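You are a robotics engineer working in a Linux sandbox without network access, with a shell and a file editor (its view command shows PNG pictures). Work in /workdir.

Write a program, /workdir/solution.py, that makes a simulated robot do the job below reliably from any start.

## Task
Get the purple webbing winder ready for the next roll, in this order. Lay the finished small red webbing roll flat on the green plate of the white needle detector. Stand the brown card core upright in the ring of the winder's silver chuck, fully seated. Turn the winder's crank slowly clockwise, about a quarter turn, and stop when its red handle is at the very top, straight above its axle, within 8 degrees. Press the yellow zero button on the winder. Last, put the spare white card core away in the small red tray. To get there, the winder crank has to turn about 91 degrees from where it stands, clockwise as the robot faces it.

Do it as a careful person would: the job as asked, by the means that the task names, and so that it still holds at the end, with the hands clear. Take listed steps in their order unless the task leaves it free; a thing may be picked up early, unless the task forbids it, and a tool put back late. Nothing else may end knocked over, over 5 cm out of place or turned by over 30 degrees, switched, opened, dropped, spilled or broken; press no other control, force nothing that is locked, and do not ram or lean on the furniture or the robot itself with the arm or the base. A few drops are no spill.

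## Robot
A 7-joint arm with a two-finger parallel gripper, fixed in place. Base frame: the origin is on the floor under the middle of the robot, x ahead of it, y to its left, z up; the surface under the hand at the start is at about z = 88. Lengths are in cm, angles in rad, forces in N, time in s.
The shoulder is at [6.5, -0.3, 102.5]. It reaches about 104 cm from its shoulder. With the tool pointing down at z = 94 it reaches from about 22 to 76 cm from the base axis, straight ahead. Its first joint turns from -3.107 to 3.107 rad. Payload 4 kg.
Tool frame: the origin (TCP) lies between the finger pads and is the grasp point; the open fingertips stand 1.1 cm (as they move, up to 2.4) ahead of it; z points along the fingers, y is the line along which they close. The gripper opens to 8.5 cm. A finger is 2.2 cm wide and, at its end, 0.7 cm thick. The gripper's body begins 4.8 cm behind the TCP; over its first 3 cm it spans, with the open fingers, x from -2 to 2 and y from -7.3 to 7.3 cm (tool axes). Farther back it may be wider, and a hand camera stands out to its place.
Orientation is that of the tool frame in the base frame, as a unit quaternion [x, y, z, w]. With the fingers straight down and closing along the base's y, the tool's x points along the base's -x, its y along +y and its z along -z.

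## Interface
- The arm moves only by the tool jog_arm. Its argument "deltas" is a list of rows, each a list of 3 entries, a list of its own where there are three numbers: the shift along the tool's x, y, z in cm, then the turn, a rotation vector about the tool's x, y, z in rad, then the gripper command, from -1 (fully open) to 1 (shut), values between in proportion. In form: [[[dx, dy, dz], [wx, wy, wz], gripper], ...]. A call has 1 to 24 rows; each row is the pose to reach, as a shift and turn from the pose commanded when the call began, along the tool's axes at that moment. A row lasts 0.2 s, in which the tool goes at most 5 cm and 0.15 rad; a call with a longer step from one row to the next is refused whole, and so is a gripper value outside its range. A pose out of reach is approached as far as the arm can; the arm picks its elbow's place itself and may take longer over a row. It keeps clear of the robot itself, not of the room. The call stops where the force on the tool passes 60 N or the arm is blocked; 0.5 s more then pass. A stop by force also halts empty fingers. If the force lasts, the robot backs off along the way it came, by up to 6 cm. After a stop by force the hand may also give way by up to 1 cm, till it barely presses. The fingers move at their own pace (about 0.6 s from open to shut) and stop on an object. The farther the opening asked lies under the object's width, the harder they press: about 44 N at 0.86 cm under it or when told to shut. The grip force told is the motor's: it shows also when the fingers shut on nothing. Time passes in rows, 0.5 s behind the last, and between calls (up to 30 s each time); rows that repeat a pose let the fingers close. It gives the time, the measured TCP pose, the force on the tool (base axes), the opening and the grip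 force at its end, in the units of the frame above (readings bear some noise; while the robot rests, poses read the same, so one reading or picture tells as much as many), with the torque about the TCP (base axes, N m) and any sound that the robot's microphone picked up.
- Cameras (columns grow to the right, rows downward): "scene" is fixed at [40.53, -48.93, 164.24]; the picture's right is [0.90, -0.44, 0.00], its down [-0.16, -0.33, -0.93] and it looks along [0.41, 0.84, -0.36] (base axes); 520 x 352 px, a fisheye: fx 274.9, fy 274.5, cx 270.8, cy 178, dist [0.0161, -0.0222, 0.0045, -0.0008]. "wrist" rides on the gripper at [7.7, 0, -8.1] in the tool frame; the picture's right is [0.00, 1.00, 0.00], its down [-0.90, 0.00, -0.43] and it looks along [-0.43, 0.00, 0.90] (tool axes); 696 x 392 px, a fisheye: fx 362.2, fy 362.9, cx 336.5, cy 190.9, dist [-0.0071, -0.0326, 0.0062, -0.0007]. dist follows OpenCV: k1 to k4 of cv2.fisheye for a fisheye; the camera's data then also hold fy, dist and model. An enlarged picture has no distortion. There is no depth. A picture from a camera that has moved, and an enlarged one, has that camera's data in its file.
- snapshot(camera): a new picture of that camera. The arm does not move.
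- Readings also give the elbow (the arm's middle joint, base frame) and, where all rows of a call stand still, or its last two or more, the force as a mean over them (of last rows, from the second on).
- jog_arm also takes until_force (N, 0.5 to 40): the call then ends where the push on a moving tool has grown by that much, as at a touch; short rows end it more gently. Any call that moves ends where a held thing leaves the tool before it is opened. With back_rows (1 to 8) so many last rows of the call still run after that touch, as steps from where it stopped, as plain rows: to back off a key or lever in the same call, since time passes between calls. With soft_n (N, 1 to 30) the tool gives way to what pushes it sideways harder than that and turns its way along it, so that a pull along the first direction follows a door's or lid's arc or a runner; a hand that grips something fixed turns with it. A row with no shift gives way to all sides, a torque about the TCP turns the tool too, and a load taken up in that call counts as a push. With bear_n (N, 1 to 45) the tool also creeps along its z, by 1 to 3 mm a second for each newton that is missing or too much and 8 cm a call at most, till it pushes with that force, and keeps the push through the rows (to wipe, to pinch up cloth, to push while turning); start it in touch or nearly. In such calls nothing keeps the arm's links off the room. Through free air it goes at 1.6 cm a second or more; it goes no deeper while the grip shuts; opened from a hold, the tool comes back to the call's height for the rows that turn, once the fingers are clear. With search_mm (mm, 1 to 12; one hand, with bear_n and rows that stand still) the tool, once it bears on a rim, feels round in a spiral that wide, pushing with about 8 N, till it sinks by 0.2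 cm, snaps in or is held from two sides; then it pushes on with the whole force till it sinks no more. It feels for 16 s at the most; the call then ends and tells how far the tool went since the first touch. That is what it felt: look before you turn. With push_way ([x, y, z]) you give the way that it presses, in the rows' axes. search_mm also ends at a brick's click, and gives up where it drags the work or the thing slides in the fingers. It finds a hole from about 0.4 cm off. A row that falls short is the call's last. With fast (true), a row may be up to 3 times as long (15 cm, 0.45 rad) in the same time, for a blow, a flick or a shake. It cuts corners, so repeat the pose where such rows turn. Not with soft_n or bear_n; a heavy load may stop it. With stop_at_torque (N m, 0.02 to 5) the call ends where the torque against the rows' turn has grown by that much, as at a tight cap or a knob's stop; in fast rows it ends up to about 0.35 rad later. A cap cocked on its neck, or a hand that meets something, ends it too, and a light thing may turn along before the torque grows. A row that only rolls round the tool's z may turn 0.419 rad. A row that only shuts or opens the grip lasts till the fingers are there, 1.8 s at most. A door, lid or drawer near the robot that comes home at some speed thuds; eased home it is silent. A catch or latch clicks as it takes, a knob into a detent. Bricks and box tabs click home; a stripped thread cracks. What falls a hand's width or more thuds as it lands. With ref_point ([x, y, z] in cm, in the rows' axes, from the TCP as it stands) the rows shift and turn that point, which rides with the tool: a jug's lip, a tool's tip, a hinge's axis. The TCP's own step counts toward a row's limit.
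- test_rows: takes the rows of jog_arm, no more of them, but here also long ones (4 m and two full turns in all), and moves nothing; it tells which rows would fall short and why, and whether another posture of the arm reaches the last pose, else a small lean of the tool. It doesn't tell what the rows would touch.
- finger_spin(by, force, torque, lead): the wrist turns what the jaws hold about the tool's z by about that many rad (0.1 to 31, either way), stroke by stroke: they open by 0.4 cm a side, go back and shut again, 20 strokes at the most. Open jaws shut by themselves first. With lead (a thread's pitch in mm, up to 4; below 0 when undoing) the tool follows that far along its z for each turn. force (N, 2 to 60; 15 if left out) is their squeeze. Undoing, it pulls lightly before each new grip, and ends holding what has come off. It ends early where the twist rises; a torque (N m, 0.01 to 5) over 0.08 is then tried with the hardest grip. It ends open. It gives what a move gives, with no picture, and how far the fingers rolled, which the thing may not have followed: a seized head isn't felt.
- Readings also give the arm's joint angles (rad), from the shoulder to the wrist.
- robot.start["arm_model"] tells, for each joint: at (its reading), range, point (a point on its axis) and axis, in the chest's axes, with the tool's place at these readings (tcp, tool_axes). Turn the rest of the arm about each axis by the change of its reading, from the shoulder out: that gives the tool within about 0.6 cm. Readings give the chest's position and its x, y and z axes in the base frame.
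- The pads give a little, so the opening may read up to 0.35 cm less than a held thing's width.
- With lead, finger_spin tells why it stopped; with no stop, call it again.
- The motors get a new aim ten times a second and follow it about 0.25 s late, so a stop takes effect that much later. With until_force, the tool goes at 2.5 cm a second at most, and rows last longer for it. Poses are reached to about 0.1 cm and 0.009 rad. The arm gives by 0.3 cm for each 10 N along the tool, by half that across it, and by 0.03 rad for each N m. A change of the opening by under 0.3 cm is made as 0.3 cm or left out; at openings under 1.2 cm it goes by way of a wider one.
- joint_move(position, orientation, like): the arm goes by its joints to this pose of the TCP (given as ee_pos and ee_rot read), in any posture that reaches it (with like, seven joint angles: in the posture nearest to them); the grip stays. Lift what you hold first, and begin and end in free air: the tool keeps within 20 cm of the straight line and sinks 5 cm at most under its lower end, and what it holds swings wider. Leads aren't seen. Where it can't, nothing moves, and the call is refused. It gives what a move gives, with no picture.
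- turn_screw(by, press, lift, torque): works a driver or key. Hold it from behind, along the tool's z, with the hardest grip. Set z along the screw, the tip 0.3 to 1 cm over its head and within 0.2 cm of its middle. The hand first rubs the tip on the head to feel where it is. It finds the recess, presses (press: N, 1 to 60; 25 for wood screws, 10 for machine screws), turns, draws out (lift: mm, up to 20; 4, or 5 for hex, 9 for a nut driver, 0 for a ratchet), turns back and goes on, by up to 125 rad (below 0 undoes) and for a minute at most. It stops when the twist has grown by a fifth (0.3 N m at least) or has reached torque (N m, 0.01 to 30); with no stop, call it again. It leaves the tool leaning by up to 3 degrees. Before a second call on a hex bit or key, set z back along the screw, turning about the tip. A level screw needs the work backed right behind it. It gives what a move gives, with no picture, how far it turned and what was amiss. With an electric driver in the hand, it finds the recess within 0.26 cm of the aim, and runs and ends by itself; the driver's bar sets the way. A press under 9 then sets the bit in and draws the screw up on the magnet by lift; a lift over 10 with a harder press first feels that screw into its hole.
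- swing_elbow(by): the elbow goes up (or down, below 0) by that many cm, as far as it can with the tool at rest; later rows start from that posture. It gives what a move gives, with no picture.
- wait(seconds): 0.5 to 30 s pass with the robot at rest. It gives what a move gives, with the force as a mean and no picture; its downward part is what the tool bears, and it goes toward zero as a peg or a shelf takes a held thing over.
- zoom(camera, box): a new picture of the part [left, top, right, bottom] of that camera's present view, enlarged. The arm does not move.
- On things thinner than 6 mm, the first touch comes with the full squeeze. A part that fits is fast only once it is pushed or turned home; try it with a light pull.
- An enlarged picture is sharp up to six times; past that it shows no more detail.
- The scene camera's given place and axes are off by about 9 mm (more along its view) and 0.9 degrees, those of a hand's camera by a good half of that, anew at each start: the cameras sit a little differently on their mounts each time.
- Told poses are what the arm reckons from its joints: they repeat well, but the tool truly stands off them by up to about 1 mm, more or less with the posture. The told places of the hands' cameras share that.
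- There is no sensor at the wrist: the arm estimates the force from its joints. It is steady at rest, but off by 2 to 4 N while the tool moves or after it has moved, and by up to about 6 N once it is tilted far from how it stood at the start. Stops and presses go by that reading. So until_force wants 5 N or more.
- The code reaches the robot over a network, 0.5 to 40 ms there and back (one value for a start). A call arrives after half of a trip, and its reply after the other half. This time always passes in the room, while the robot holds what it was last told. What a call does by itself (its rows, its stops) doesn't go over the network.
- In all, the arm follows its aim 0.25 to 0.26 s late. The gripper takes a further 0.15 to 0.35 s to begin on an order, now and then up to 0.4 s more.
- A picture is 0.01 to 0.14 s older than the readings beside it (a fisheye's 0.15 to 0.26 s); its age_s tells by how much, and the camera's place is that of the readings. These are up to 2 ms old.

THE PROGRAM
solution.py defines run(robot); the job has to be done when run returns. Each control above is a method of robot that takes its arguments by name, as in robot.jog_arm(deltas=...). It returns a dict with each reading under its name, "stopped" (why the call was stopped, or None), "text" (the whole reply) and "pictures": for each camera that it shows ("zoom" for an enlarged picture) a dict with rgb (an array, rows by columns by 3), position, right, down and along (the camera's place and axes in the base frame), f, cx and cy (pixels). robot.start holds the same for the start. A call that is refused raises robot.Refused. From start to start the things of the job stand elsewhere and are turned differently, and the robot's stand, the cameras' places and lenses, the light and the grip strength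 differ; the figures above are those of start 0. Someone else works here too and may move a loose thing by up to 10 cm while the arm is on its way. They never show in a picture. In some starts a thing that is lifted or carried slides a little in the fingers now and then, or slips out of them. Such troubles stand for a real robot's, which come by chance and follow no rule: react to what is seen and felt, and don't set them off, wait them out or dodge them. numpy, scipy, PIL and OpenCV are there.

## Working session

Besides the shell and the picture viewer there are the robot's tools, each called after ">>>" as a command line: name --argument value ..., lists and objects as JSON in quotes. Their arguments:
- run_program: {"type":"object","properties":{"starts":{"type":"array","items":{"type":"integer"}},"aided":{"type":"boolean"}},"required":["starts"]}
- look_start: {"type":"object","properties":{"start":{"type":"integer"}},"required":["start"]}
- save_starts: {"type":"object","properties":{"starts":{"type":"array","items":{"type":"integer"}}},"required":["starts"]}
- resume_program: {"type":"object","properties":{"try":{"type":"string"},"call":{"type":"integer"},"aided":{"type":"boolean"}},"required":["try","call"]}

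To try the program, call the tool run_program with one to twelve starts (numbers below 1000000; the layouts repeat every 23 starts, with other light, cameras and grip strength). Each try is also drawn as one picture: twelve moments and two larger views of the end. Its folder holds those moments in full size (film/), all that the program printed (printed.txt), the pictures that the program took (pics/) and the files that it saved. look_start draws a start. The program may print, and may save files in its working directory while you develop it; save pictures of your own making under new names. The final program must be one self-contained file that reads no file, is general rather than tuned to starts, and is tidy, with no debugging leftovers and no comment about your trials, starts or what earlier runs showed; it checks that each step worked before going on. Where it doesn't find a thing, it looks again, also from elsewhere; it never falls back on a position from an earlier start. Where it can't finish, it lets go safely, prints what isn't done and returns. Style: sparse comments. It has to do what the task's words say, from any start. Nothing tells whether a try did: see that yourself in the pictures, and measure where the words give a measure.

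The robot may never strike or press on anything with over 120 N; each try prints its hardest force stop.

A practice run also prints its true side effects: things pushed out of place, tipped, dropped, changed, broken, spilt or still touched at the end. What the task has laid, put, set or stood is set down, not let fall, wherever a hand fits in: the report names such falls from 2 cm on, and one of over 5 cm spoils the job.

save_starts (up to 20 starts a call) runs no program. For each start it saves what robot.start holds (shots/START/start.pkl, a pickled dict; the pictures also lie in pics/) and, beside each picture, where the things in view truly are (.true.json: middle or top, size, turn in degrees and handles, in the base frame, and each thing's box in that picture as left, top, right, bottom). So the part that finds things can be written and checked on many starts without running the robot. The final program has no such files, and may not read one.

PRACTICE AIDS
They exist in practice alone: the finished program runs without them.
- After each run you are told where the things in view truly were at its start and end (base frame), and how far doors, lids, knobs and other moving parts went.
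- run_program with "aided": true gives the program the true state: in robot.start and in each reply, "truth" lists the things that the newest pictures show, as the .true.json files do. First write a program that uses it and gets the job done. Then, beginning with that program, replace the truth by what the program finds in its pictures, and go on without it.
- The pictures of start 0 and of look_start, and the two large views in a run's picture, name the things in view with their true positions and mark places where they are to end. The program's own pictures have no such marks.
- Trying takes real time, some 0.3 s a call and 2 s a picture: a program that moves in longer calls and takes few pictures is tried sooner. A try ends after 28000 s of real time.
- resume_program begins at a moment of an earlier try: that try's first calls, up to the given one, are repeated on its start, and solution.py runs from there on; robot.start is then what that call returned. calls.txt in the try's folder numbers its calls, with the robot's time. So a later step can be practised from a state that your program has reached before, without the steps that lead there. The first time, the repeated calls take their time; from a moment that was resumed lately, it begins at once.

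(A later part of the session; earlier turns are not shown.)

>>> run_program --starts '[100,101,102,103,104,105,106,107,108,109,110,111]' --aided true

```text
start 100: the program ran to its end; ended at 155 s after 102 calls; force stops 0; side effects: none; picture: runs/019_start100/film.png
truly, at the start (base frame, cm): small webbing roll middle [50.8, 27.0, 101.8], turned 179.0 degrees; needle detector plate top [66.8, -18.0, 94.3], turned -90.0 degrees; card core middle [23.2, 46.8, 90.7], turned -65.0 degrees; winder chuck top [50.8, 27.0, 99.4], turned -1.0 degrees; winder crank middle [39.1, 31.0, 97.4], turned to 88.9 degrees (shut 0.0, open 360.0); webbing winder zero button middle [65.8, 27.0, 104.5], slid to -0.0 (shut 0.0, open 0.4); card core middle [65.1, 42.4, 90.7], turned -118.0 degrees; red tray middle [27.7, 18.0, 90.7], turned 91.0 degrees; winder chuck middle [50.8, 27.0, 99.5], turned to 88.9 degrees (shut 0.0, open 360.0)
truly, at the end (base frame, cm): small webbing roll middle [50.8, 27.0, 101.8], turned 179.0 degrees; needle detector plate top [66.8, -18.0, 94.3], turned -90.0 degrees; card core middle [23.2, 46.8, 90.7], turned -65.0 degrees; winder chuck top [50.8, 27.0, 99.4], turned -1.0 degrees; winder crank middle [39.1, 31.0, 97.4], turned to 88.9 degrees (shut 0.0, open 360.0); webbing winder zero button middle [65.8, 27.0, 104.5], slid to -0.0 (shut 0.0, open 0.4); card core middle [65.1, 42.4, 90.7], turned -118.0 degrees; red tray middle [27.7, 18.0, 90.7], turned 91.0 degrees; detector test card middle [39.2, -39.0, 88.4], turned -90.0 degrees; detector gain dial middle [80.6, -10.5, 101.5], turned to 0.0 degrees (shut 0.0, open 140.0); needle detector power switch middle [80.7, -2.0, 101.5], turned to 0.0 degrees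 (shut 0.0, open 90.0)
truly, parts that move: winder crank turns from 0 (shut) to 360 (open) degrees: 88.9 at the start, 88.9 to 88.9 on the way, 88.9 at the end; webbing winder zero button slides from 0 (shut) to 4 (open) mm: -0 at the start, -0 to -0 on the way, -0 at the end; winder chuck turns from 0 (shut) to 360 (open) degrees: 88.9 at the start, 88.9 to 88.9 on the way, 88.9 at the end; counting scale sample button slides from 0 (shut) to 4 (open) mm: -0 at the start, -0 to -0 on the way, -0 at the end; needle detector power switch turns from 0 (shut) to 90 (open) degrees: 0 at the start, 0 to 0 on the way, 0 at the end; detector gain dial turns from 0 (shut) to 140 (open) degrees: 0 at the start, 0 to 0 on the way, 0 at the end; sample size dial turns from 0 (shut) to 140 (open) degrees: 0 at the start, 0 to 0 on the way, 0 at the end; supply platter turns from 0 (shut) to 360 (open) degrees: -0 at the start, -0 to -0 on the way, -0 at the end
Gave up: the zero button was not found. Not done: laying the red roll on the green plate; seating the brown core in the chuck; turning the crank's handle to the top; pressing the zero button; putting the white core in the red tray.
 crank

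start 101: the program ran to its end; ended at 259 s after 131 calls; force stops 0; side effects: none; picture: runs/019_start101/film.png
truly, at the start (base frame, cm): small webbing roll middle [60.8, 32.0, 101.8], turned 179.0 degrees; needle detector plate top [76.8, -13.0, 94.3], turned -90.0 degrees; card core middle [41.4, 36.4, 90.7], turned -135.0 degrees; winder chuck top [60.8, 32.0, 99.4], turned -1.0 degrees; winder crank middle [49.1, 36.0, 97.4], turned to 88.9 degrees (shut 0.0, open 360.0); card core middle [42.6, 56.6, 90.7], turned -132.0 degrees; red tray middle [37.3, -6.6, 90.7], turned -33.0 degrees
truly, at the end (base frame, cm): small webbing roll middle [72.8, -12.9, 95.5], turned 133.0 degrees; needle detector plate top [76.8, -13.0, 94.3], turned -90.0 degrees; card core middle [60.8, 32.1, 102.1], turned -56.0 degrees; winder chuck top [60.8, 32.0, 99.4], turned 91.0 degrees; winder crank middle [49.1, 31.9, 101.5], turned to 181.1 degrees (shut 0.0, open 360.0); webbing winder zero button middle [75.8, 32.0, 104.5], slid to -0.0 (shut 0.0, open 0.4); card core middle [37.4, -6.8, 91.1], turned -133.0 degrees; red tray middle [37.3, -6.6, 90.7], turned -33.0 degrees; winder chuck middle [60.8, 32.0, 99.5], turned to 181.1 degrees (shut 0.0, open 360.0)
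truly, parts that move: winder crank turns from 0 (shut) to 360 (open) degrees: 88.9 at the start, 88.6 to 181.1 on the way, 181.1 at the end; webbing winder zero button slides from 0 (shut) to 4 (open) mm: -0 at the start, -0 to 3.4 on the way, -0 at the end; winder chuck turns from 0 (shut) to 360 (open) degrees: 88.9 at the start, 88.6 to 181.1 on the way, 181.1 at the end; counting scale sample button slides from 0 (shut) to 4 (open) mm: -0 at the start, -0 to -0 on the way, -0 at the end; detector gain dial turns from 0 (shut) to 140 (open) degrees: 0 at the start, 0 to 0 on the way, 0 at the end; needle detector power switch turns from 0 (shut) to 90 (open) degrees: 0 at the start, 0 to 0 on the way, 0 at the end; sample size dial turns from 0 (shut) to 140 (open) degrees: 0 at the start, 0 to 0 on the way, 0 at the end; supply platter turns from 0 (shut) to 360 (open) degrees: -0 at the start, -70.8 to -0 on the way, -70.8 at the end
 crank -0.6 -1.9 90.2 90.5

start 102: the program ran to its end; ended at 241 s after 129 calls; force stops 0; side effects: none; picture: runs/019_start102/film.png
truly, at the start (base frame, cm): small webbing roll middle [50.8, 27.0, 101.8], turned 179.0 degrees; needle detector plate top [66.8, -18.0, 94.3], turned -90.0 degrees; card core middle [31.3, 30.9, 90.7], turned -77.0 degrees; winder chuck top [50.8, 27.0, 99.4], turned -1.0 degrees; winder crank middle [39.1, 31.0, 97.4], turned to 88.9 degrees (shut 0.0, open 360.0); webbing winder zero button middle [65.8, 27.0, 104.5], slid to -0.0 (shut 0.0, open 0.4); card core middle [29.9, 39.6, 90.7], turned 20.0 degrees; red tray middle [38.5, -0.2, 90.7], turned 96.0 degrees; winder chuck middle [50.8, 27.0, 99.5], turned to 88.9 degrees (shut 0.0, open 360.0)
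truly, at the end (base frame, cm): small webbing roll middle [64.5, -17.9, 95.5], turned 136.0 degrees; needle detector plate top [66.8, -18.0, 94.3], turned -90.0 degrees; card core middle [51.1, 27.0, 102.1], turned -21.0 degrees; winder chuck top [50.8, 27.0, 99.4], turned 89.0 degrees; winder crank middle [39.1, 27.0, 101.5], turned to 179.4 degrees (shut 0.0, open 360.0); webbing winder zero button middle [65.8, 27.0, 104.5], slid to -0.0 (shut 0.0, open 0.4); card core middle [38.2, -0.1, 91.1], turned -40.0 degrees; red tray middle [38.5, -0.2, 90.7], turned 96.0 degrees; winder chuck middle [50.8, 27.0, 99.5], turned to 179.4 degrees (shut 0.0, open 360.0)
truly, parts that move: winder crank turns from 0 (shut) to 360 (open) degrees: 88.9 at the start, 87.9 to 179.4 on the way, 179.4 at the end; webbing winder zero button slides from 0 (shut) to 4 (open) mm: -0 at the start, -0 to 4 on the way, -0 at the end; winder chuck turns from 0 (shut) to 360 (open) degrees: 88.9 at the start, 87.9 to 179.4 on the way, 179.4 at the end; counting scale sample button slides from 0 (shut) to 4 (open) mm: -0 at the start, -0 to -0 on the way, -0 at the end; detector gain dial turns from 0 (shut) to 140 (open) degrees: 0 at the start, 0 to 0 on the way, 0 at the end; needle detector power switch turns from 0 (shut) to 90 (open) degrees: 0 at the start, 0 to 0 on the way, 0 at the end; sample size dial turns from 0 (shut) to 140 (open) degrees: 0 at the start, 0 to 0 on the way, 0 at the end; supply platter turns from 0 (shut) to 360 (open) degrees: -0 at the start, -70.8 to -0 on the way, -70.8 at the end
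 crank -1.5 -2.5 89.7 89.7

start 103: the program ran to its end; ended at 247 s after 130 calls; force stops 0; side effects: none; picture: runs/019_start103/film.png
truly, at the start (base frame, cm): small webbing roll middle [50.8, 27.0, 101.8], turned 179.0 degrees; needle detector plate top [66.8, -18.0, 94.3], turned -90.0 degrees; card core middle [28.2, 38.0, 90.7], turned 174.0 degrees; winder chuck top [50.8, 27.0, 99.4], turned -1.0 degrees; winder crank middle [39.1, 31.0, 97.4], turned to 88.9 degrees (shut 0.0, open 360.0); webbing winder zero button middle [65.8, 27.0, 104.5], slid to -0.0 (shut 0.0, open 0.4); card core middle [39.6, 45.7, 90.7], turned -140.0 degrees; red tray middle [33.8, 13.4, 90.7], turned 19.0 degrees; winder chuck middle [50.8, 27.0, 99.5], turned to 88.9 degrees (shut 0.0, open 360.0)
truly, at the end (base frame, cm): small webbing roll middle [64.8, -17.8, 95.5], turned 135.0 degrees; needle detector plate top [66.8, -18.0, 94.3], turned -90.0 degrees; card core middle [50.7, 27.1, 102.1], turned -125.0 degrees; winder chuck top [50.8, 27.0, 99.4], turned 88.0 degrees; winder crank middle [39.1, 27.1, 101.5], turned to 178.1 degrees (shut 0.0, open 360.0); webbing winder zero button middle [65.8, 27.0, 104.5], slid to -0.0 (shut 0.0, open 0.4); card core middle [33.9, 13.4, 91.1], turned -124.0 degrees; red tray middle [33.8, 13.4, 90.7], turned 19.0 degrees; winder chuck middle [50.8, 27.0, 99.5], turned to 178.1 degrees (shut 0.0, open 360.0)
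truly, parts that move: winder crank turns from 0 (shut) to 360 (open) degrees: 88.9 at the start, 88 to 178.1 on the way, 178.1 at the end; webbing winder zero button slides from 0 (shut) to 4 (open) mm: -0 at the start, -0 to 4 on the way, -0 at the end; winder chuck turns from 0 (shut) to 360 (open) degrees: 88.9 at the start, 88 to 178.1 on the way, 178.1 at the end; counting scale sample button slides from 0 (shut) to 4 (open) mm: -0 at the start, -0 to -0 on the way, -0 at the end; detector gain dial turns from 0 (shut) to 140 (open) degrees: 0 at the start, 0 to 0 on the way, 0 at the end; needle detector power switch turns from 0 (shut) to 90 (open) degrees: 0 at the start, 0 to 0 on the way, 0 at the end; sample size dial turns from 0 (shut) to 140 (open) degrees: 0 at the start, 0 to 0 on the way, 0 at the end; supply platter turns from 0 (shut) to 360 (open) degrees: -0 at the start, -69 to -0 on the way, -69 at the end
 crank -2.7 -1.4 87.0 87.3

start 104: the program ran to its end; ended at 246 s after 128 calls; force stops 0; side effects: none; picture: runs/019_start104/film.png
truly, at the start (base frame, cm): small webbing roll middle [60.8, 27.0, 101.8], turned 179.0 degrees; needle detector plate top [76.8, -18.0, 94.3], turned -90.0 degrees; card core middle [37.9, 16.1, 90.7], turned -80.0 degrees; winder chuck top [60.8, 27.0, 99.4], turned -1.0 degrees; winder crank middle [49.1, 31.0, 97.4], turned to 88.9 degrees (shut 0.0, open 360.0); card core middle [50.9, 41.4, 90.7], turned 80.0 degrees; red tray middle [37.9, 0.0, 90.7], turned 29.0 degrees
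truly, at the end (base frame, cm): small webbing roll middle [72.4, -17.9, 95.5], turned 180.0 degrees; needle detector plate top [76.8, -18.0, 94.3], turned -90.0 degrees; card core middle [60.5, 26.9, 102.1], turned 14.0 degrees; winder chuck top [60.8, 27.0, 99.4], turned 90.0 degrees; winder crank middle [49.1, 27.0, 101.5], turned to 180.2 degrees (shut 0.0, open 360.0); webbing winder zero button middle [75.8, 27.0, 104.5], slid to -0.0 (shut 0.0, open 0.4); card core middle [37.9, 0.1, 91.1], turned 10.0 degrees; red tray middle [37.9, 0.0, 90.7], turned 29.0 degrees; winder chuck middle [60.8, 27.0, 99.5], turned to 180.2 degrees (shut 0.0, open 360.0)
truly, parts that move: winder crank turns from 0 (shut) to 360 (open) degrees: 88.9 at the start, 87.9 to 180.2 on the way, 180.2 at the end; winder chuck turns from 0 (shut) to 360 (open) degrees: 88.9 at the start, 87.9 to 180.2 on the way, 180.2 at the end; webbing winder zero button slides from 0 (shut) to 4 (open) mm: -0 at the start, -0 to 4 on the way, -0 at the end; counting scale sample button slides from 0 (shut) to 4 (open) mm: -0 at the start, -0 to -0 on the way, -0 at the end; sample size dial turns from 0 (shut) to 140 (open) degrees: 0 at the start, 0 to 0 on the way, 0 at the end; detector gain dial turns from 0 (shut) to 140 (open) degrees: 0 at the start, 0 to 0 on the way, 0 at the end; needle detector power switch turns from 0 (shut) to 90 (open) degrees: 0 at the start, 0 to 0 on the way, 0 at the end; supply platter turns from 0 (shut) to 360 (open) degrees: -0 at the start, -71.3 to -0 on the way, -71.3 at the end
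 crank -2.6 -2.7 89.9 89.7

start 105: the program ran to its end; ended at 288 s after 150 calls; force stops 0; side effects: none; picture: runs/019_start105/film.png
truly, at the start (base frame, cm): small webbing roll middle [50.8, 27.0, 101.8], turned 179.0 degrees; needle detector plate top [66.8, -18.0, 94.3], turned -90.0 degrees; card core middle [25.6, 40.1, 90.7], turned -148.0 degrees; winder chuck top [50.8, 27.0, 99.4], turned -1.0 degrees; winder crank middle [39.1, 31.0, 97.4], turned to 88.9 degrees (shut 0.0, open 360.0); webbing winder zero button middle [65.8, 27.0, 104.5], slid to -0.0 (shut 0.0, open 0.4); card core middle [35.9, 38.4, 90.7], turned 160.0 degrees; red tray middle [27.0, 6.6, 90.7], turned -106.0 degrees; winder chuck middle [50.8, 27.0, 99.5], turned to 88.9 degrees (shut 0.0, open 360.0)
truly, at the end (base frame, cm): small webbing roll middle [64.8, -18.0, 95.5], turned 136.0 degrees; needle detector plate top [66.8, -18.0, 94.3], turned -90.0 degrees; card core middle [51.1, 27.1, 102.1], turned -99.0 degrees; winder chuck top [50.8, 27.0, 99.4], turned 93.0 degrees; winder crank middle [39.1, 26.8, 101.5], turned to 182.9 degrees (shut 0.0, open 360.0); webbing winder zero button middle [65.8, 27.0, 104.5], slid to -0.0 (shut 0.0, open 0.4); card core middle [27.1, 6.7, 91.1], turned 122.0 degrees; red tray middle [27.0, 6.6, 90.7], turned -106.0 degrees; winder chuck middle [50.8, 27.0, 99.5], turned to 182.9 degrees (shut 0.0, open 360.0)
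truly, parts that move: winder crank turns from 0 (shut) to 360 (open) degrees: 88.9 at the start, 88.8 to 182.9 on the way, 182.9 at the end; webbing winder zero button slides from 0 (shut) to 4 (open) mm: -0 at the start, -0 to 3.5 on the way, -0 at the end; winder chuck turns from 0 (shut) to 360 (open) degrees: 88.9 at the start, 88.8 to 182.9 on the way, 182.9 at the end; counting scale sample button slides from 0 (shut) to 4 (open) mm: -0 at the start, -0 to -0 on the way, -0 at the end; detector gain dial turns from 0 (shut) to 140 (open) degrees: 0 at the start, 0 to 0 on the way, 0 at the end; needle detector power switch turns from 0 (shut) to 90 (open) degrees: 0 at the start, 0 to 0 on the way, 0 at the end; sample size dial turns from 0 (shut) to 140 (open) degrees: 0 at the start, 0 to 0 on the way, 0 at the end; supply platter turns from 0 (shut) to 360 (open) degrees: -0 at the start, -72.7 to -0 on the way, -72.7 at the end
Trying again: the red roll slipped out of the fingers.
 ex r [ 64.2 -17.9  95.7] s0 v 2 best 0.98 1.0
 crank 0.8 -1.4 -1.4 92.3 92.5

start 106: the program ran to its end; ended at 255 s after 135 calls; force stops 0; side effects: none; picture: runs/019_start106/film.png
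truly, at the start (base frame, cm): small webbing roll middle [55.8, 27.0, 101.8], turned 179.0 degrees; needle detector plate top [71.8, -18.0, 94.3], turned -90.0 degrees; card core middle [28.3, 36.2, 90.7], turned 161.0 degrees; winder chuck top [55.8, 27.0, 99.4], turned -1.0 degrees; winder crank middle [44.1, 31.0, 97.4], turned to 88.9 degrees (shut 0.0, open 360.0); webbing winder zero button middle [70.8, 27.0, 104.5], slid to -0.0 (shut 0.0, open 0.4); card core middle [44.4, 49.3, 90.7], turned -173.0 degrees; red tray middle [38.9, -2.4, 90.7], turned 98.0 degrees; winder chuck middle [55.8, 27.0, 99.5], turned to 88.9 degrees (shut 0.0, open 360.0)
truly, at the end (base frame, cm): small webbing roll middle [69.6, -17.7, 95.5], turned 135.0 degrees; needle detector plate top [71.8, -18.0, 94.3], turned -90.0 degrees; card core middle [55.9, 27.0, 102.1], turned -152.0 degrees; winder chuck top [55.8, 27.0, 99.4], turned 89.0 degrees; winder crank middle [44.1, 27.0, 101.5], turned to 179.2 degrees (shut 0.0, open 360.0); webbing winder zero button middle [70.8, 27.0, 104.5], slid to -0.0 (shut 0.0, open 0.4); card core middle [38.8, -2.6, 91.1], turned 125.0 degrees; red tray middle [38.9, -2.4, 90.7], turned 98.0 degrees; winder chuck middle [55.8, 27.0, 99.5], turned to 179.2 degrees (shut 0.0, open 360.0)
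truly, parts that move: winder crank turns from 0 (shut) to 360 (open) degrees: 88.9 at the start, 88.1 to 179.2 on the way, 179.2 at the end; webbing winder zero button slides from 0 (shut) to 4 (open) mm: -0 at the start, -0 to 4 on the way, -0 at the end; winder chuck turns from 0 (shut) to 360 (open) degrees: 88.9 at the start, 88.1 to 179.2 on the way, 179.2 at the end; counting scale sample button slides from 0 (shut) to 4 (open) mm: -0 at the start, -0 to -0 on the way, -0 at the end; detector gain dial turns from 0 (shut) to 140 (open) degrees: 0 at the start, 0 to 0 on the way, 0 at the end; needle detector power switch turns from 0 (shut) to 90 (open) degrees: 0 at the start, 0 to 0 on the way, 0 at the end; sample size dial turns from 0 (shut) to 140 (open) degrees: 0 at the start, 0 to 0 on the way, 0 at the end; supply platter turns from 0 (shut) to 360 (open) degrees: -0 at the start, -70.3 to -0 on the way, -70.3 at the end
 ex b [ 55.7  26.9 102. ] s4 v 2 best 0.9 1.0
 ex b [ 55.7  27.  102. ] s4 v 2 best 0.84 1.0
 crank -3.0 -2.1 89.2 89.1

start 107: the program ran to its end; ended at 249 s after 133 calls; force stops 0; side effects: none; picture: runs/019_start107/film.png
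truly, at the start (base frame, cm): small webbing roll middle [60.8, 22.0, 101.8], turned 179.0 degrees; needle detector plate top [76.8, -23.0, 94.3], turned -90.0 degrees; card core middle [40.0, 27.5, 90.7], turned 76.0 degrees; winder crank middle [49.1, 26.0, 97.4], turned to 88.9 degrees (shut 0.0, open 360.0); webbing winder zero button middle [75.8, 22.0, 104.5], slid to -0.0 (shut 0.0, open 0.4); card core middle [65.6, 36.8, 90.7], turned 170.0 degrees; red tray middle [38.8, -6.3, 90.7], turned 38.0 degrees; winder chuck middle [60.8, 22.0, 99.5], turned to 88.9 degrees (shut 0.0, open 360.0)
truly, at the end (base frame, cm): small webbing roll middle [70.6, -22.9, 95.5], turned 179.0 degrees; needle detector plate top [76.8, -23.0, 94.3], turned -90.0 degrees; card core middle [61.0, 21.9, 102.1], turned 156.0 degrees; winder chuck top [60.8, 22.0, 99.4], turned 91.0 degrees; winder crank middle [49.1, 21.9, 101.5], turned to 181.0 degrees (shut 0.0, open 360.0); webbing winder zero button middle [75.8, 22.0, 104.5], slid to -0.0 (shut 0.0, open 0.4); card core middle [39.1, -6.3, 91.1], turned 100.0 degrees; red tray middle [38.8, -6.3, 90.7], turned 38.0 degrees; winder chuck middle [60.8, 22.0, 99.5], turned to 181.0 degrees (shut 0.0, open 360.0)
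truly, parts that move: winder crank turns from 0 (shut) to 360 (open) degrees: 88.9 at the start, 88.2 to 181 on the way, 181 at the end; webbing winder zero button slides from 0 (shut) to 4 (open) mm: -0 at the start, -0 to 4 on the way, -0 at the end; winder chuck turns from 0 (shut) to 360 (open) degrees: 88.9 at the start, 88.8 to 181 on the way, 181 at the end; winder chuck turns from 0 (shut) to 360 (open) degrees: 88.9 at the start, 88.2 to 181 on the way, 181 at the end; counting scale sample button slides from 0 (shut) to 4 (open) mm: -0 at the start, -0 to -0 on the way, -0 at the end; sample size dial turns from 0 (shut) to 140 (open) degrees: 0 at the start, 0 to 0 on the way, 0 at the end; detector gain dial turns from 0 (shut) to 140 (open) degrees: 0 at the start, 0 to 0 on the way, 0 at the end; needle detector power switch turns from 0 (shut) to 90 (open) degrees: 0 at the start, 0 to 0 on the way, 0 at the end
 crank -0.4 -2.0 90.8 90.9

start 108: the program ran to its end; ended at 253 s after 130 calls; force stops 0; side effects: none; picture: runs/019_start108/film.png
truly, at the start (base frame, cm): small webbing roll middle [60.8, 27.0, 101.8], turned 179.0 degrees; needle detector plate top [76.8, -18.0, 94.3], turned -90.0 degrees; card core middle [41.1, 28.5, 90.7], turned 143.0 degrees; winder chuck top [60.8, 27.0, 99.4], turned -1.0 degrees; winder crank middle [49.1, 31.0, 97.4], turned to 88.9 degrees (shut 0.0, open 360.0); webbing winder zero button middle [75.8, 27.0, 104.5], slid to -0.0 (shut 0.0, open 0.4); card core middle [53.4, 48.7, 90.7], turned 91.0 degrees; red tray middle [54.3, 5.6, 90.7], turned -6.0 degrees; winder chuck middle [60.8, 27.0, 99.5], turned to 88.9 degrees (shut 0.0, open 360.0)
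truly, at the end (base frame, cm): small webbing roll middle [72.5, -18.0, 95.5], turned 177.0 degrees; needle detector plate top [76.8, -18.0, 94.3], turned -90.0 degrees; card core middle [60.8, 26.7, 102.1], turned -139.0 degrees; winder chuck top [60.8, 27.0, 99.4], turned 92.0 degrees; winder crank middle [49.1, 26.8, 101.5], turned to 182.5 degrees (shut 0.0, open 360.0); webbing winder zero button middle [75.8, 27.0, 104.5], slid to -0.0 (shut 0.0, open 0.4); card core middle [54.2, 5.6, 91.1], turned 75.0 degrees; red tray middle [54.3, 5.6, 90.7], turned -6.0 degrees; winder chuck middle [60.8, 27.0, 99.5], turned to 182.5 degrees (shut 0.0, open 360.0)
truly, parts that move: winder crank turns from 0 (shut) to 360 (open) degrees: 88.9 at the start, 88.3 to 182.5 on the way, 182.5 at the end; webbing winder zero button slides from 0 (shut) to 4 (open) mm: -0 at the start, -0 to 3.1 on the way, -0 at the end; winder chuck turns from 0 (shut) to 360 (open) degrees: 88.9 at the start, 88.3 to 182.5 on the way, 182.5 at the end; counting scale sample button slides from 0 (shut) to 4 (open) mm: -0 at the start, -0 to -0 on the way, -0 at the end; sample size dial turns from 0 (shut) to 140 (open) degrees: 0 at the start, 0 to 0 on the way, 0 at the end; winder chuck turns from 0 (shut) to 360 (open) degrees: 88.9 at the start, 88.8 to 182.5 on the way, 182.5 at the end; detector gain dial turns from 0 (shut) to 140 (open) degrees: 0 at the start, 0 to 0 on the way, 0 at the end; needle detector power switch turns from 0 (shut) to 90 (open) degrees: 0 at the start, 0 to 0 on the way, 0 at the end
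 crank -0.6 -2.8 91.9 91.8

start 109: the program ran to its end; ended at 282 s after 148 calls; force stops 0; side effects: none; picture: runs/019_start109/film.png
truly, at the start (base frame, cm): small webbing roll middle [50.8, 27.0, 101.8], turned 179.0 degrees; needle detector plate top [66.8, -18.0, 94.3], turned -90.0 degrees; card core middle [32.9, 40.5, 90.7], turned 65.0 degrees; winder chuck top [50.8, 27.0, 99.4], turned -1.0 degrees; winder crank middle [39.1, 31.0, 97.4], turned to 88.9 degrees (shut 0.0, open 360.0); webbing winder zero button middle [65.8, 27.0, 104.5], slid to -0.0 (shut 0.0, open 0.4); card core middle [24.3, 41.4, 90.7], turned 86.0 degrees; red tray middle [42.2, -12.6, 90.7], turned -167.0 degrees; winder chuck middle [50.8, 27.0, 99.5], turned to 88.9 degrees (shut 0.0, open 360.0); needle detector power switch middle [80.7, -2.0, 101.5], turned to 0.0 degrees (shut 0.0, open 90.0); detector test card middle [39.6, -39.0, 88.4], turned -90.0 degrees
truly, at the end (base frame, cm): small webbing roll middle [64.7, -17.9, 95.5], turned 137.0 degrees; needle detector plate top [66.8, -18.0, 94.3], turned -90.0 degrees; card core middle [50.8, 26.9, 102.1], turned 126.0 degrees; winder chuck top [50.8, 27.0, 99.4], turned 92.0 degrees; winder crank middle [39.1, 26.9, 101.5], turned to 181.6 degrees (shut 0.0, open 360.0); webbing winder zero button middle [65.8, 27.0, 104.5], slid to -0.0 (shut 0.0, open 0.4); card core middle [42.2, -12.6, 91.1], turned -12.0 degrees; red tray middle [42.2, -12.6, 90.7], turned -167.0 degrees; winder chuck middle [50.8, 27.0, 99.5], turned to 181.6 degrees (shut 0.0, open 360.0)
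truly, parts that move: winder crank turns from 0 (shut) to 360 (open) degrees: 88.9 at the start, 88.8 to 181.6 on the way, 181.6 at the end; webbing winder zero button slides from 0 (shut) to 4 (open) mm: -0 at the start, -0 to 3.5 on the way, -0 at the end; winder chuck turns from 0 (shut) to 360 (open) degrees: 88.9 at the start, 88.8 to 181.6 on the way, 181.6 at the end; needle detector power switch turns from 0 (shut) to 90 (open) degrees: 0 at the start, 0 to 0 on the way, 0 at the end; counting scale sample button slides from 0 (shut) to 4 (open) mm: -0 at the start, -0 to -0 on the way, -0 at the end; detector gain dial turns from 0 (shut) to 140 (open) degrees: 0 at the start, 0 to 0 on the way, 0 at the end; sample size dial turns from 0 (shut) to 140 (open) degrees: 0 at the start, 0 to 0 on the way, 0 at the end; supply platter turns from 0 (shut) to 360 (open) degrees: -0 at the start, -72 to -0 on the way, -72 at the end
Trying again: the red roll slipped out of the fingers.
 ex r [ 64.1 -17.8  95.5] s0 v 2 best 0.97 1.0
 ex b [ 50.6  26.7 102.1] s3 v 2 best 0.88 1.0
 crank 1.4 -1.3 -2.0 91.0 90.9

start 110: the program ran to its end; ended at 290 s after 162 calls; force stops 0; side effects: none; picture: runs/019_start110/film.png
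truly, at the start (base frame, cm): small webbing roll middle [60.8, 27.0, 101.8], turned 179.0 degrees; needle detector plate top [76.8, -18.0, 94.3], turned -90.0 degrees; card core middle [55.0, 56.7, 90.7], turned -28.0 degrees; winder chuck top [60.8, 27.0, 99.4], turned -1.0 degrees; winder crank middle [49.1, 31.0, 97.4], turned to 88.9 degrees (shut 0.0, open 360.0); webbing winder zero button middle [75.8, 27.0, 104.5], slid to -0.0 (shut 0.0, open 0.4); card core middle [49.5, 47.6, 90.7], turned 40.0 degrees; red tray middle [41.8, 22.0, 90.7], turned 109.0 degrees; winder chuck middle [60.8, 27.0, 99.5], turned to 88.9 degrees (shut 0.0, open 360.0)
truly, at the end (base frame, cm): small webbing roll middle [72.4, -17.8, 95.5], turned 180.0 degrees; needle detector plate top [76.8, -18.0, 94.3], turned -90.0 degrees; card core middle [60.9, 27.1, 102.1], turned 17.0 degrees; winder chuck top [60.8, 27.0, 99.4], turned 90.0 degrees; winder crank middle [49.1, 26.9, 101.5], turned to 180.4 degrees (shut 0.0, open 360.0); webbing winder zero button middle [75.8, 27.0, 104.5], slid to -0.0 (shut 0.0, open 0.4); card core middle [41.7, 22.2, 91.1], turned 7.0 degrees; red tray middle [41.8, 22.0, 90.7], turned 109.0 degrees; winder chuck middle [60.8, 27.0, 99.5], turned to 180.4 degrees (shut 0.0, open 360.0)
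truly, parts that move: winder crank turns from 0 (shut) to 360 (open) degrees: 88.9 at the start, 88.6 to 180.4 on the way, 180.4 at the end; webbing winder zero button slides from 0 (shut) to 4 (open) mm: -0 at the start, -0 to 4 on the way, -0 at the end; winder chuck turns from 0 (shut) to 360 (open) degrees: 88.9 at the start, 88.6 to 180.4 on the way, 180.4 at the end; counting scale sample button slides from 0 (shut) to 4 (open) mm: -0 at the start, -0 to -0 on the way, -0 at the end; sample size dial turns from 0 (shut) to 140 (open) degrees: 0 at the start, 0 to 0 on the way, 0 at the end; detector gain dial turns from 0 (shut) to 140 (open) degrees: 0 at the start, 0 to 0 on the way, 0 at the end; needle detector power switch turns from 0 (shut) to 90 (open) degrees: 0 at the start, 0 to 0 on the way, 0 at the end; supply platter turns from 0 (shut) to 360 (open) degrees: -0 at the start, -71 to -0 on the way, -71 at the end
Trying again: the fingers missed the brown core.
 crank -2.1 -1.8 -1.3 90.2 90.1

start 111: the program ran to its end; ended at 123 s after 86 calls; force stops 0; side effects: none; picture: runs/019_start111/film.png
truly, at the start (base frame, cm): small webbing roll middle [60.8, 32.0, 101.8], turned 179.0 degrees; needle detector plate top [76.8, -13.0, 94.3], turned -90.0 degrees; card core middle [32.4, 54.0, 90.7], turned -167.0 degrees; winder chuck top [60.8, 32.0, 99.4], turned -1.0 degrees; winder crank middle [49.1, 36.0, 97.4], turned to 88.9 degrees (shut 0.0, open 360.0); webbing winder zero button middle [75.8, 32.0, 104.5], slid to -0.0 (shut 0.0, open 0.4); card core middle [42.9, 48.9, 90.7], turned -19.0 degrees; red tray middle [44.2, 13.0, 90.7], turned -172.0 degrees; winder chuck middle [60.8, 32.0, 99.5],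 turned to 88.9 degrees (shut 0.0, open 360.0); detector test card middle [51.9, -34.0, 88.4], turned -90.0 degrees
truly, at the end (base frame, cm): small webbing roll middle [60.8, 32.0, 101.8], turned 179.0 degrees; needle detector plate top [76.8, -13.0, 94.3], turned -90.0 degrees; card core middle [32.4, 54.0, 90.7], turned -167.0 degrees; winder chuck top [60.8, 32.0, 99.4], turned -1.0 degrees; winder crank middle [49.1, 36.0, 97.4], turned to 88.9 degrees (shut 0.0, open 360.0); webbing winder zero button middle [75.8, 32.0, 104.5], slid to -0.0 (shut 0.0, open 0.4); card core middle [42.9, 48.9, 90.7], turned -19.0 degrees; red tray middle [44.2, 13.0, 90.7], turned -172.0 degrees; detector test card middle [51.9, -34.0, 88.4], turned -90.0 degrees
truly, parts that move: winder crank turns from 0 (shut) to 360 (open) degrees: 88.9 at the start, 88.9 to 88.9 on the way, 88.9 at the end; webbing winder zero button slides from 0 (shut) to 4 (open) mm: -0 at the start, -0 to -0 on the way, -0 at the end; winder chuck turns from 0 (shut) to 360 (open) degrees: 88.9 at the start, 88.9 to 88.9 on the way, 88.9 at the end; counting scale sample button slides from 0 (shut) to 4 (open) mm: -0 at the start, -0 to -0 on the way, -0 at the end; supply platter turns from 0 (shut) to 360 (open) degrees: -0 at the start, -0 to -0 on the way, -0 at the end; sample size dial turns from 0 (shut) to 140 (open) degrees: 0 at the start, 0 to 0 on the way, 0 at the end; counting scale power switch turns from 0 (shut) to 90 (open) degrees: 0 at the start, 0 to 0 on the way, 0 at the end; needle detector power switch turns from 0 (shut) to 90 (open) degrees: 0 at the start, 0 to 0 on the way, 0 at the end
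Gave up: the zero button was not found. Not done: laying the red roll on the green plate; seating the brown core in the chuck; turning the crank's handle to the top; pressing the zero button; putting the white core in the red tray.
 crank
```

```bash
cd /workdir; ls; wc -l src/*.py; ls runs | tail -30
```

```text
build.sh
chk.py
dev
mont.py
pics
runs
shots
show_truth.py
showlog.py
solution.py
src
start0
t1.py
t10.py
t11.py
t2.py
t3.py
t4.py
t5.py
t6.py
t7.py
t8.py
t9.py
v
  185 src/10_base.py
  289 src/20_view.py
  184 src/25_find.py
  103 src/28_room.py
  127 src/30_arm.py
  615 src/40_job.py
 1503 total
015_start46
015_start54
015_start61
015_start64
015_start66
015_start67
016_start47
016_start48
016_start49
016_start50
017_start51
017_start52
017_start53
017_start55
018_start56
018_start57
018_start58
018_start59
019_start100
019_start101
019_start102
019_start103
019_start104
019_start105
019_start106
019_start107
019_start108
019_start109
019_start110
019_start111
```

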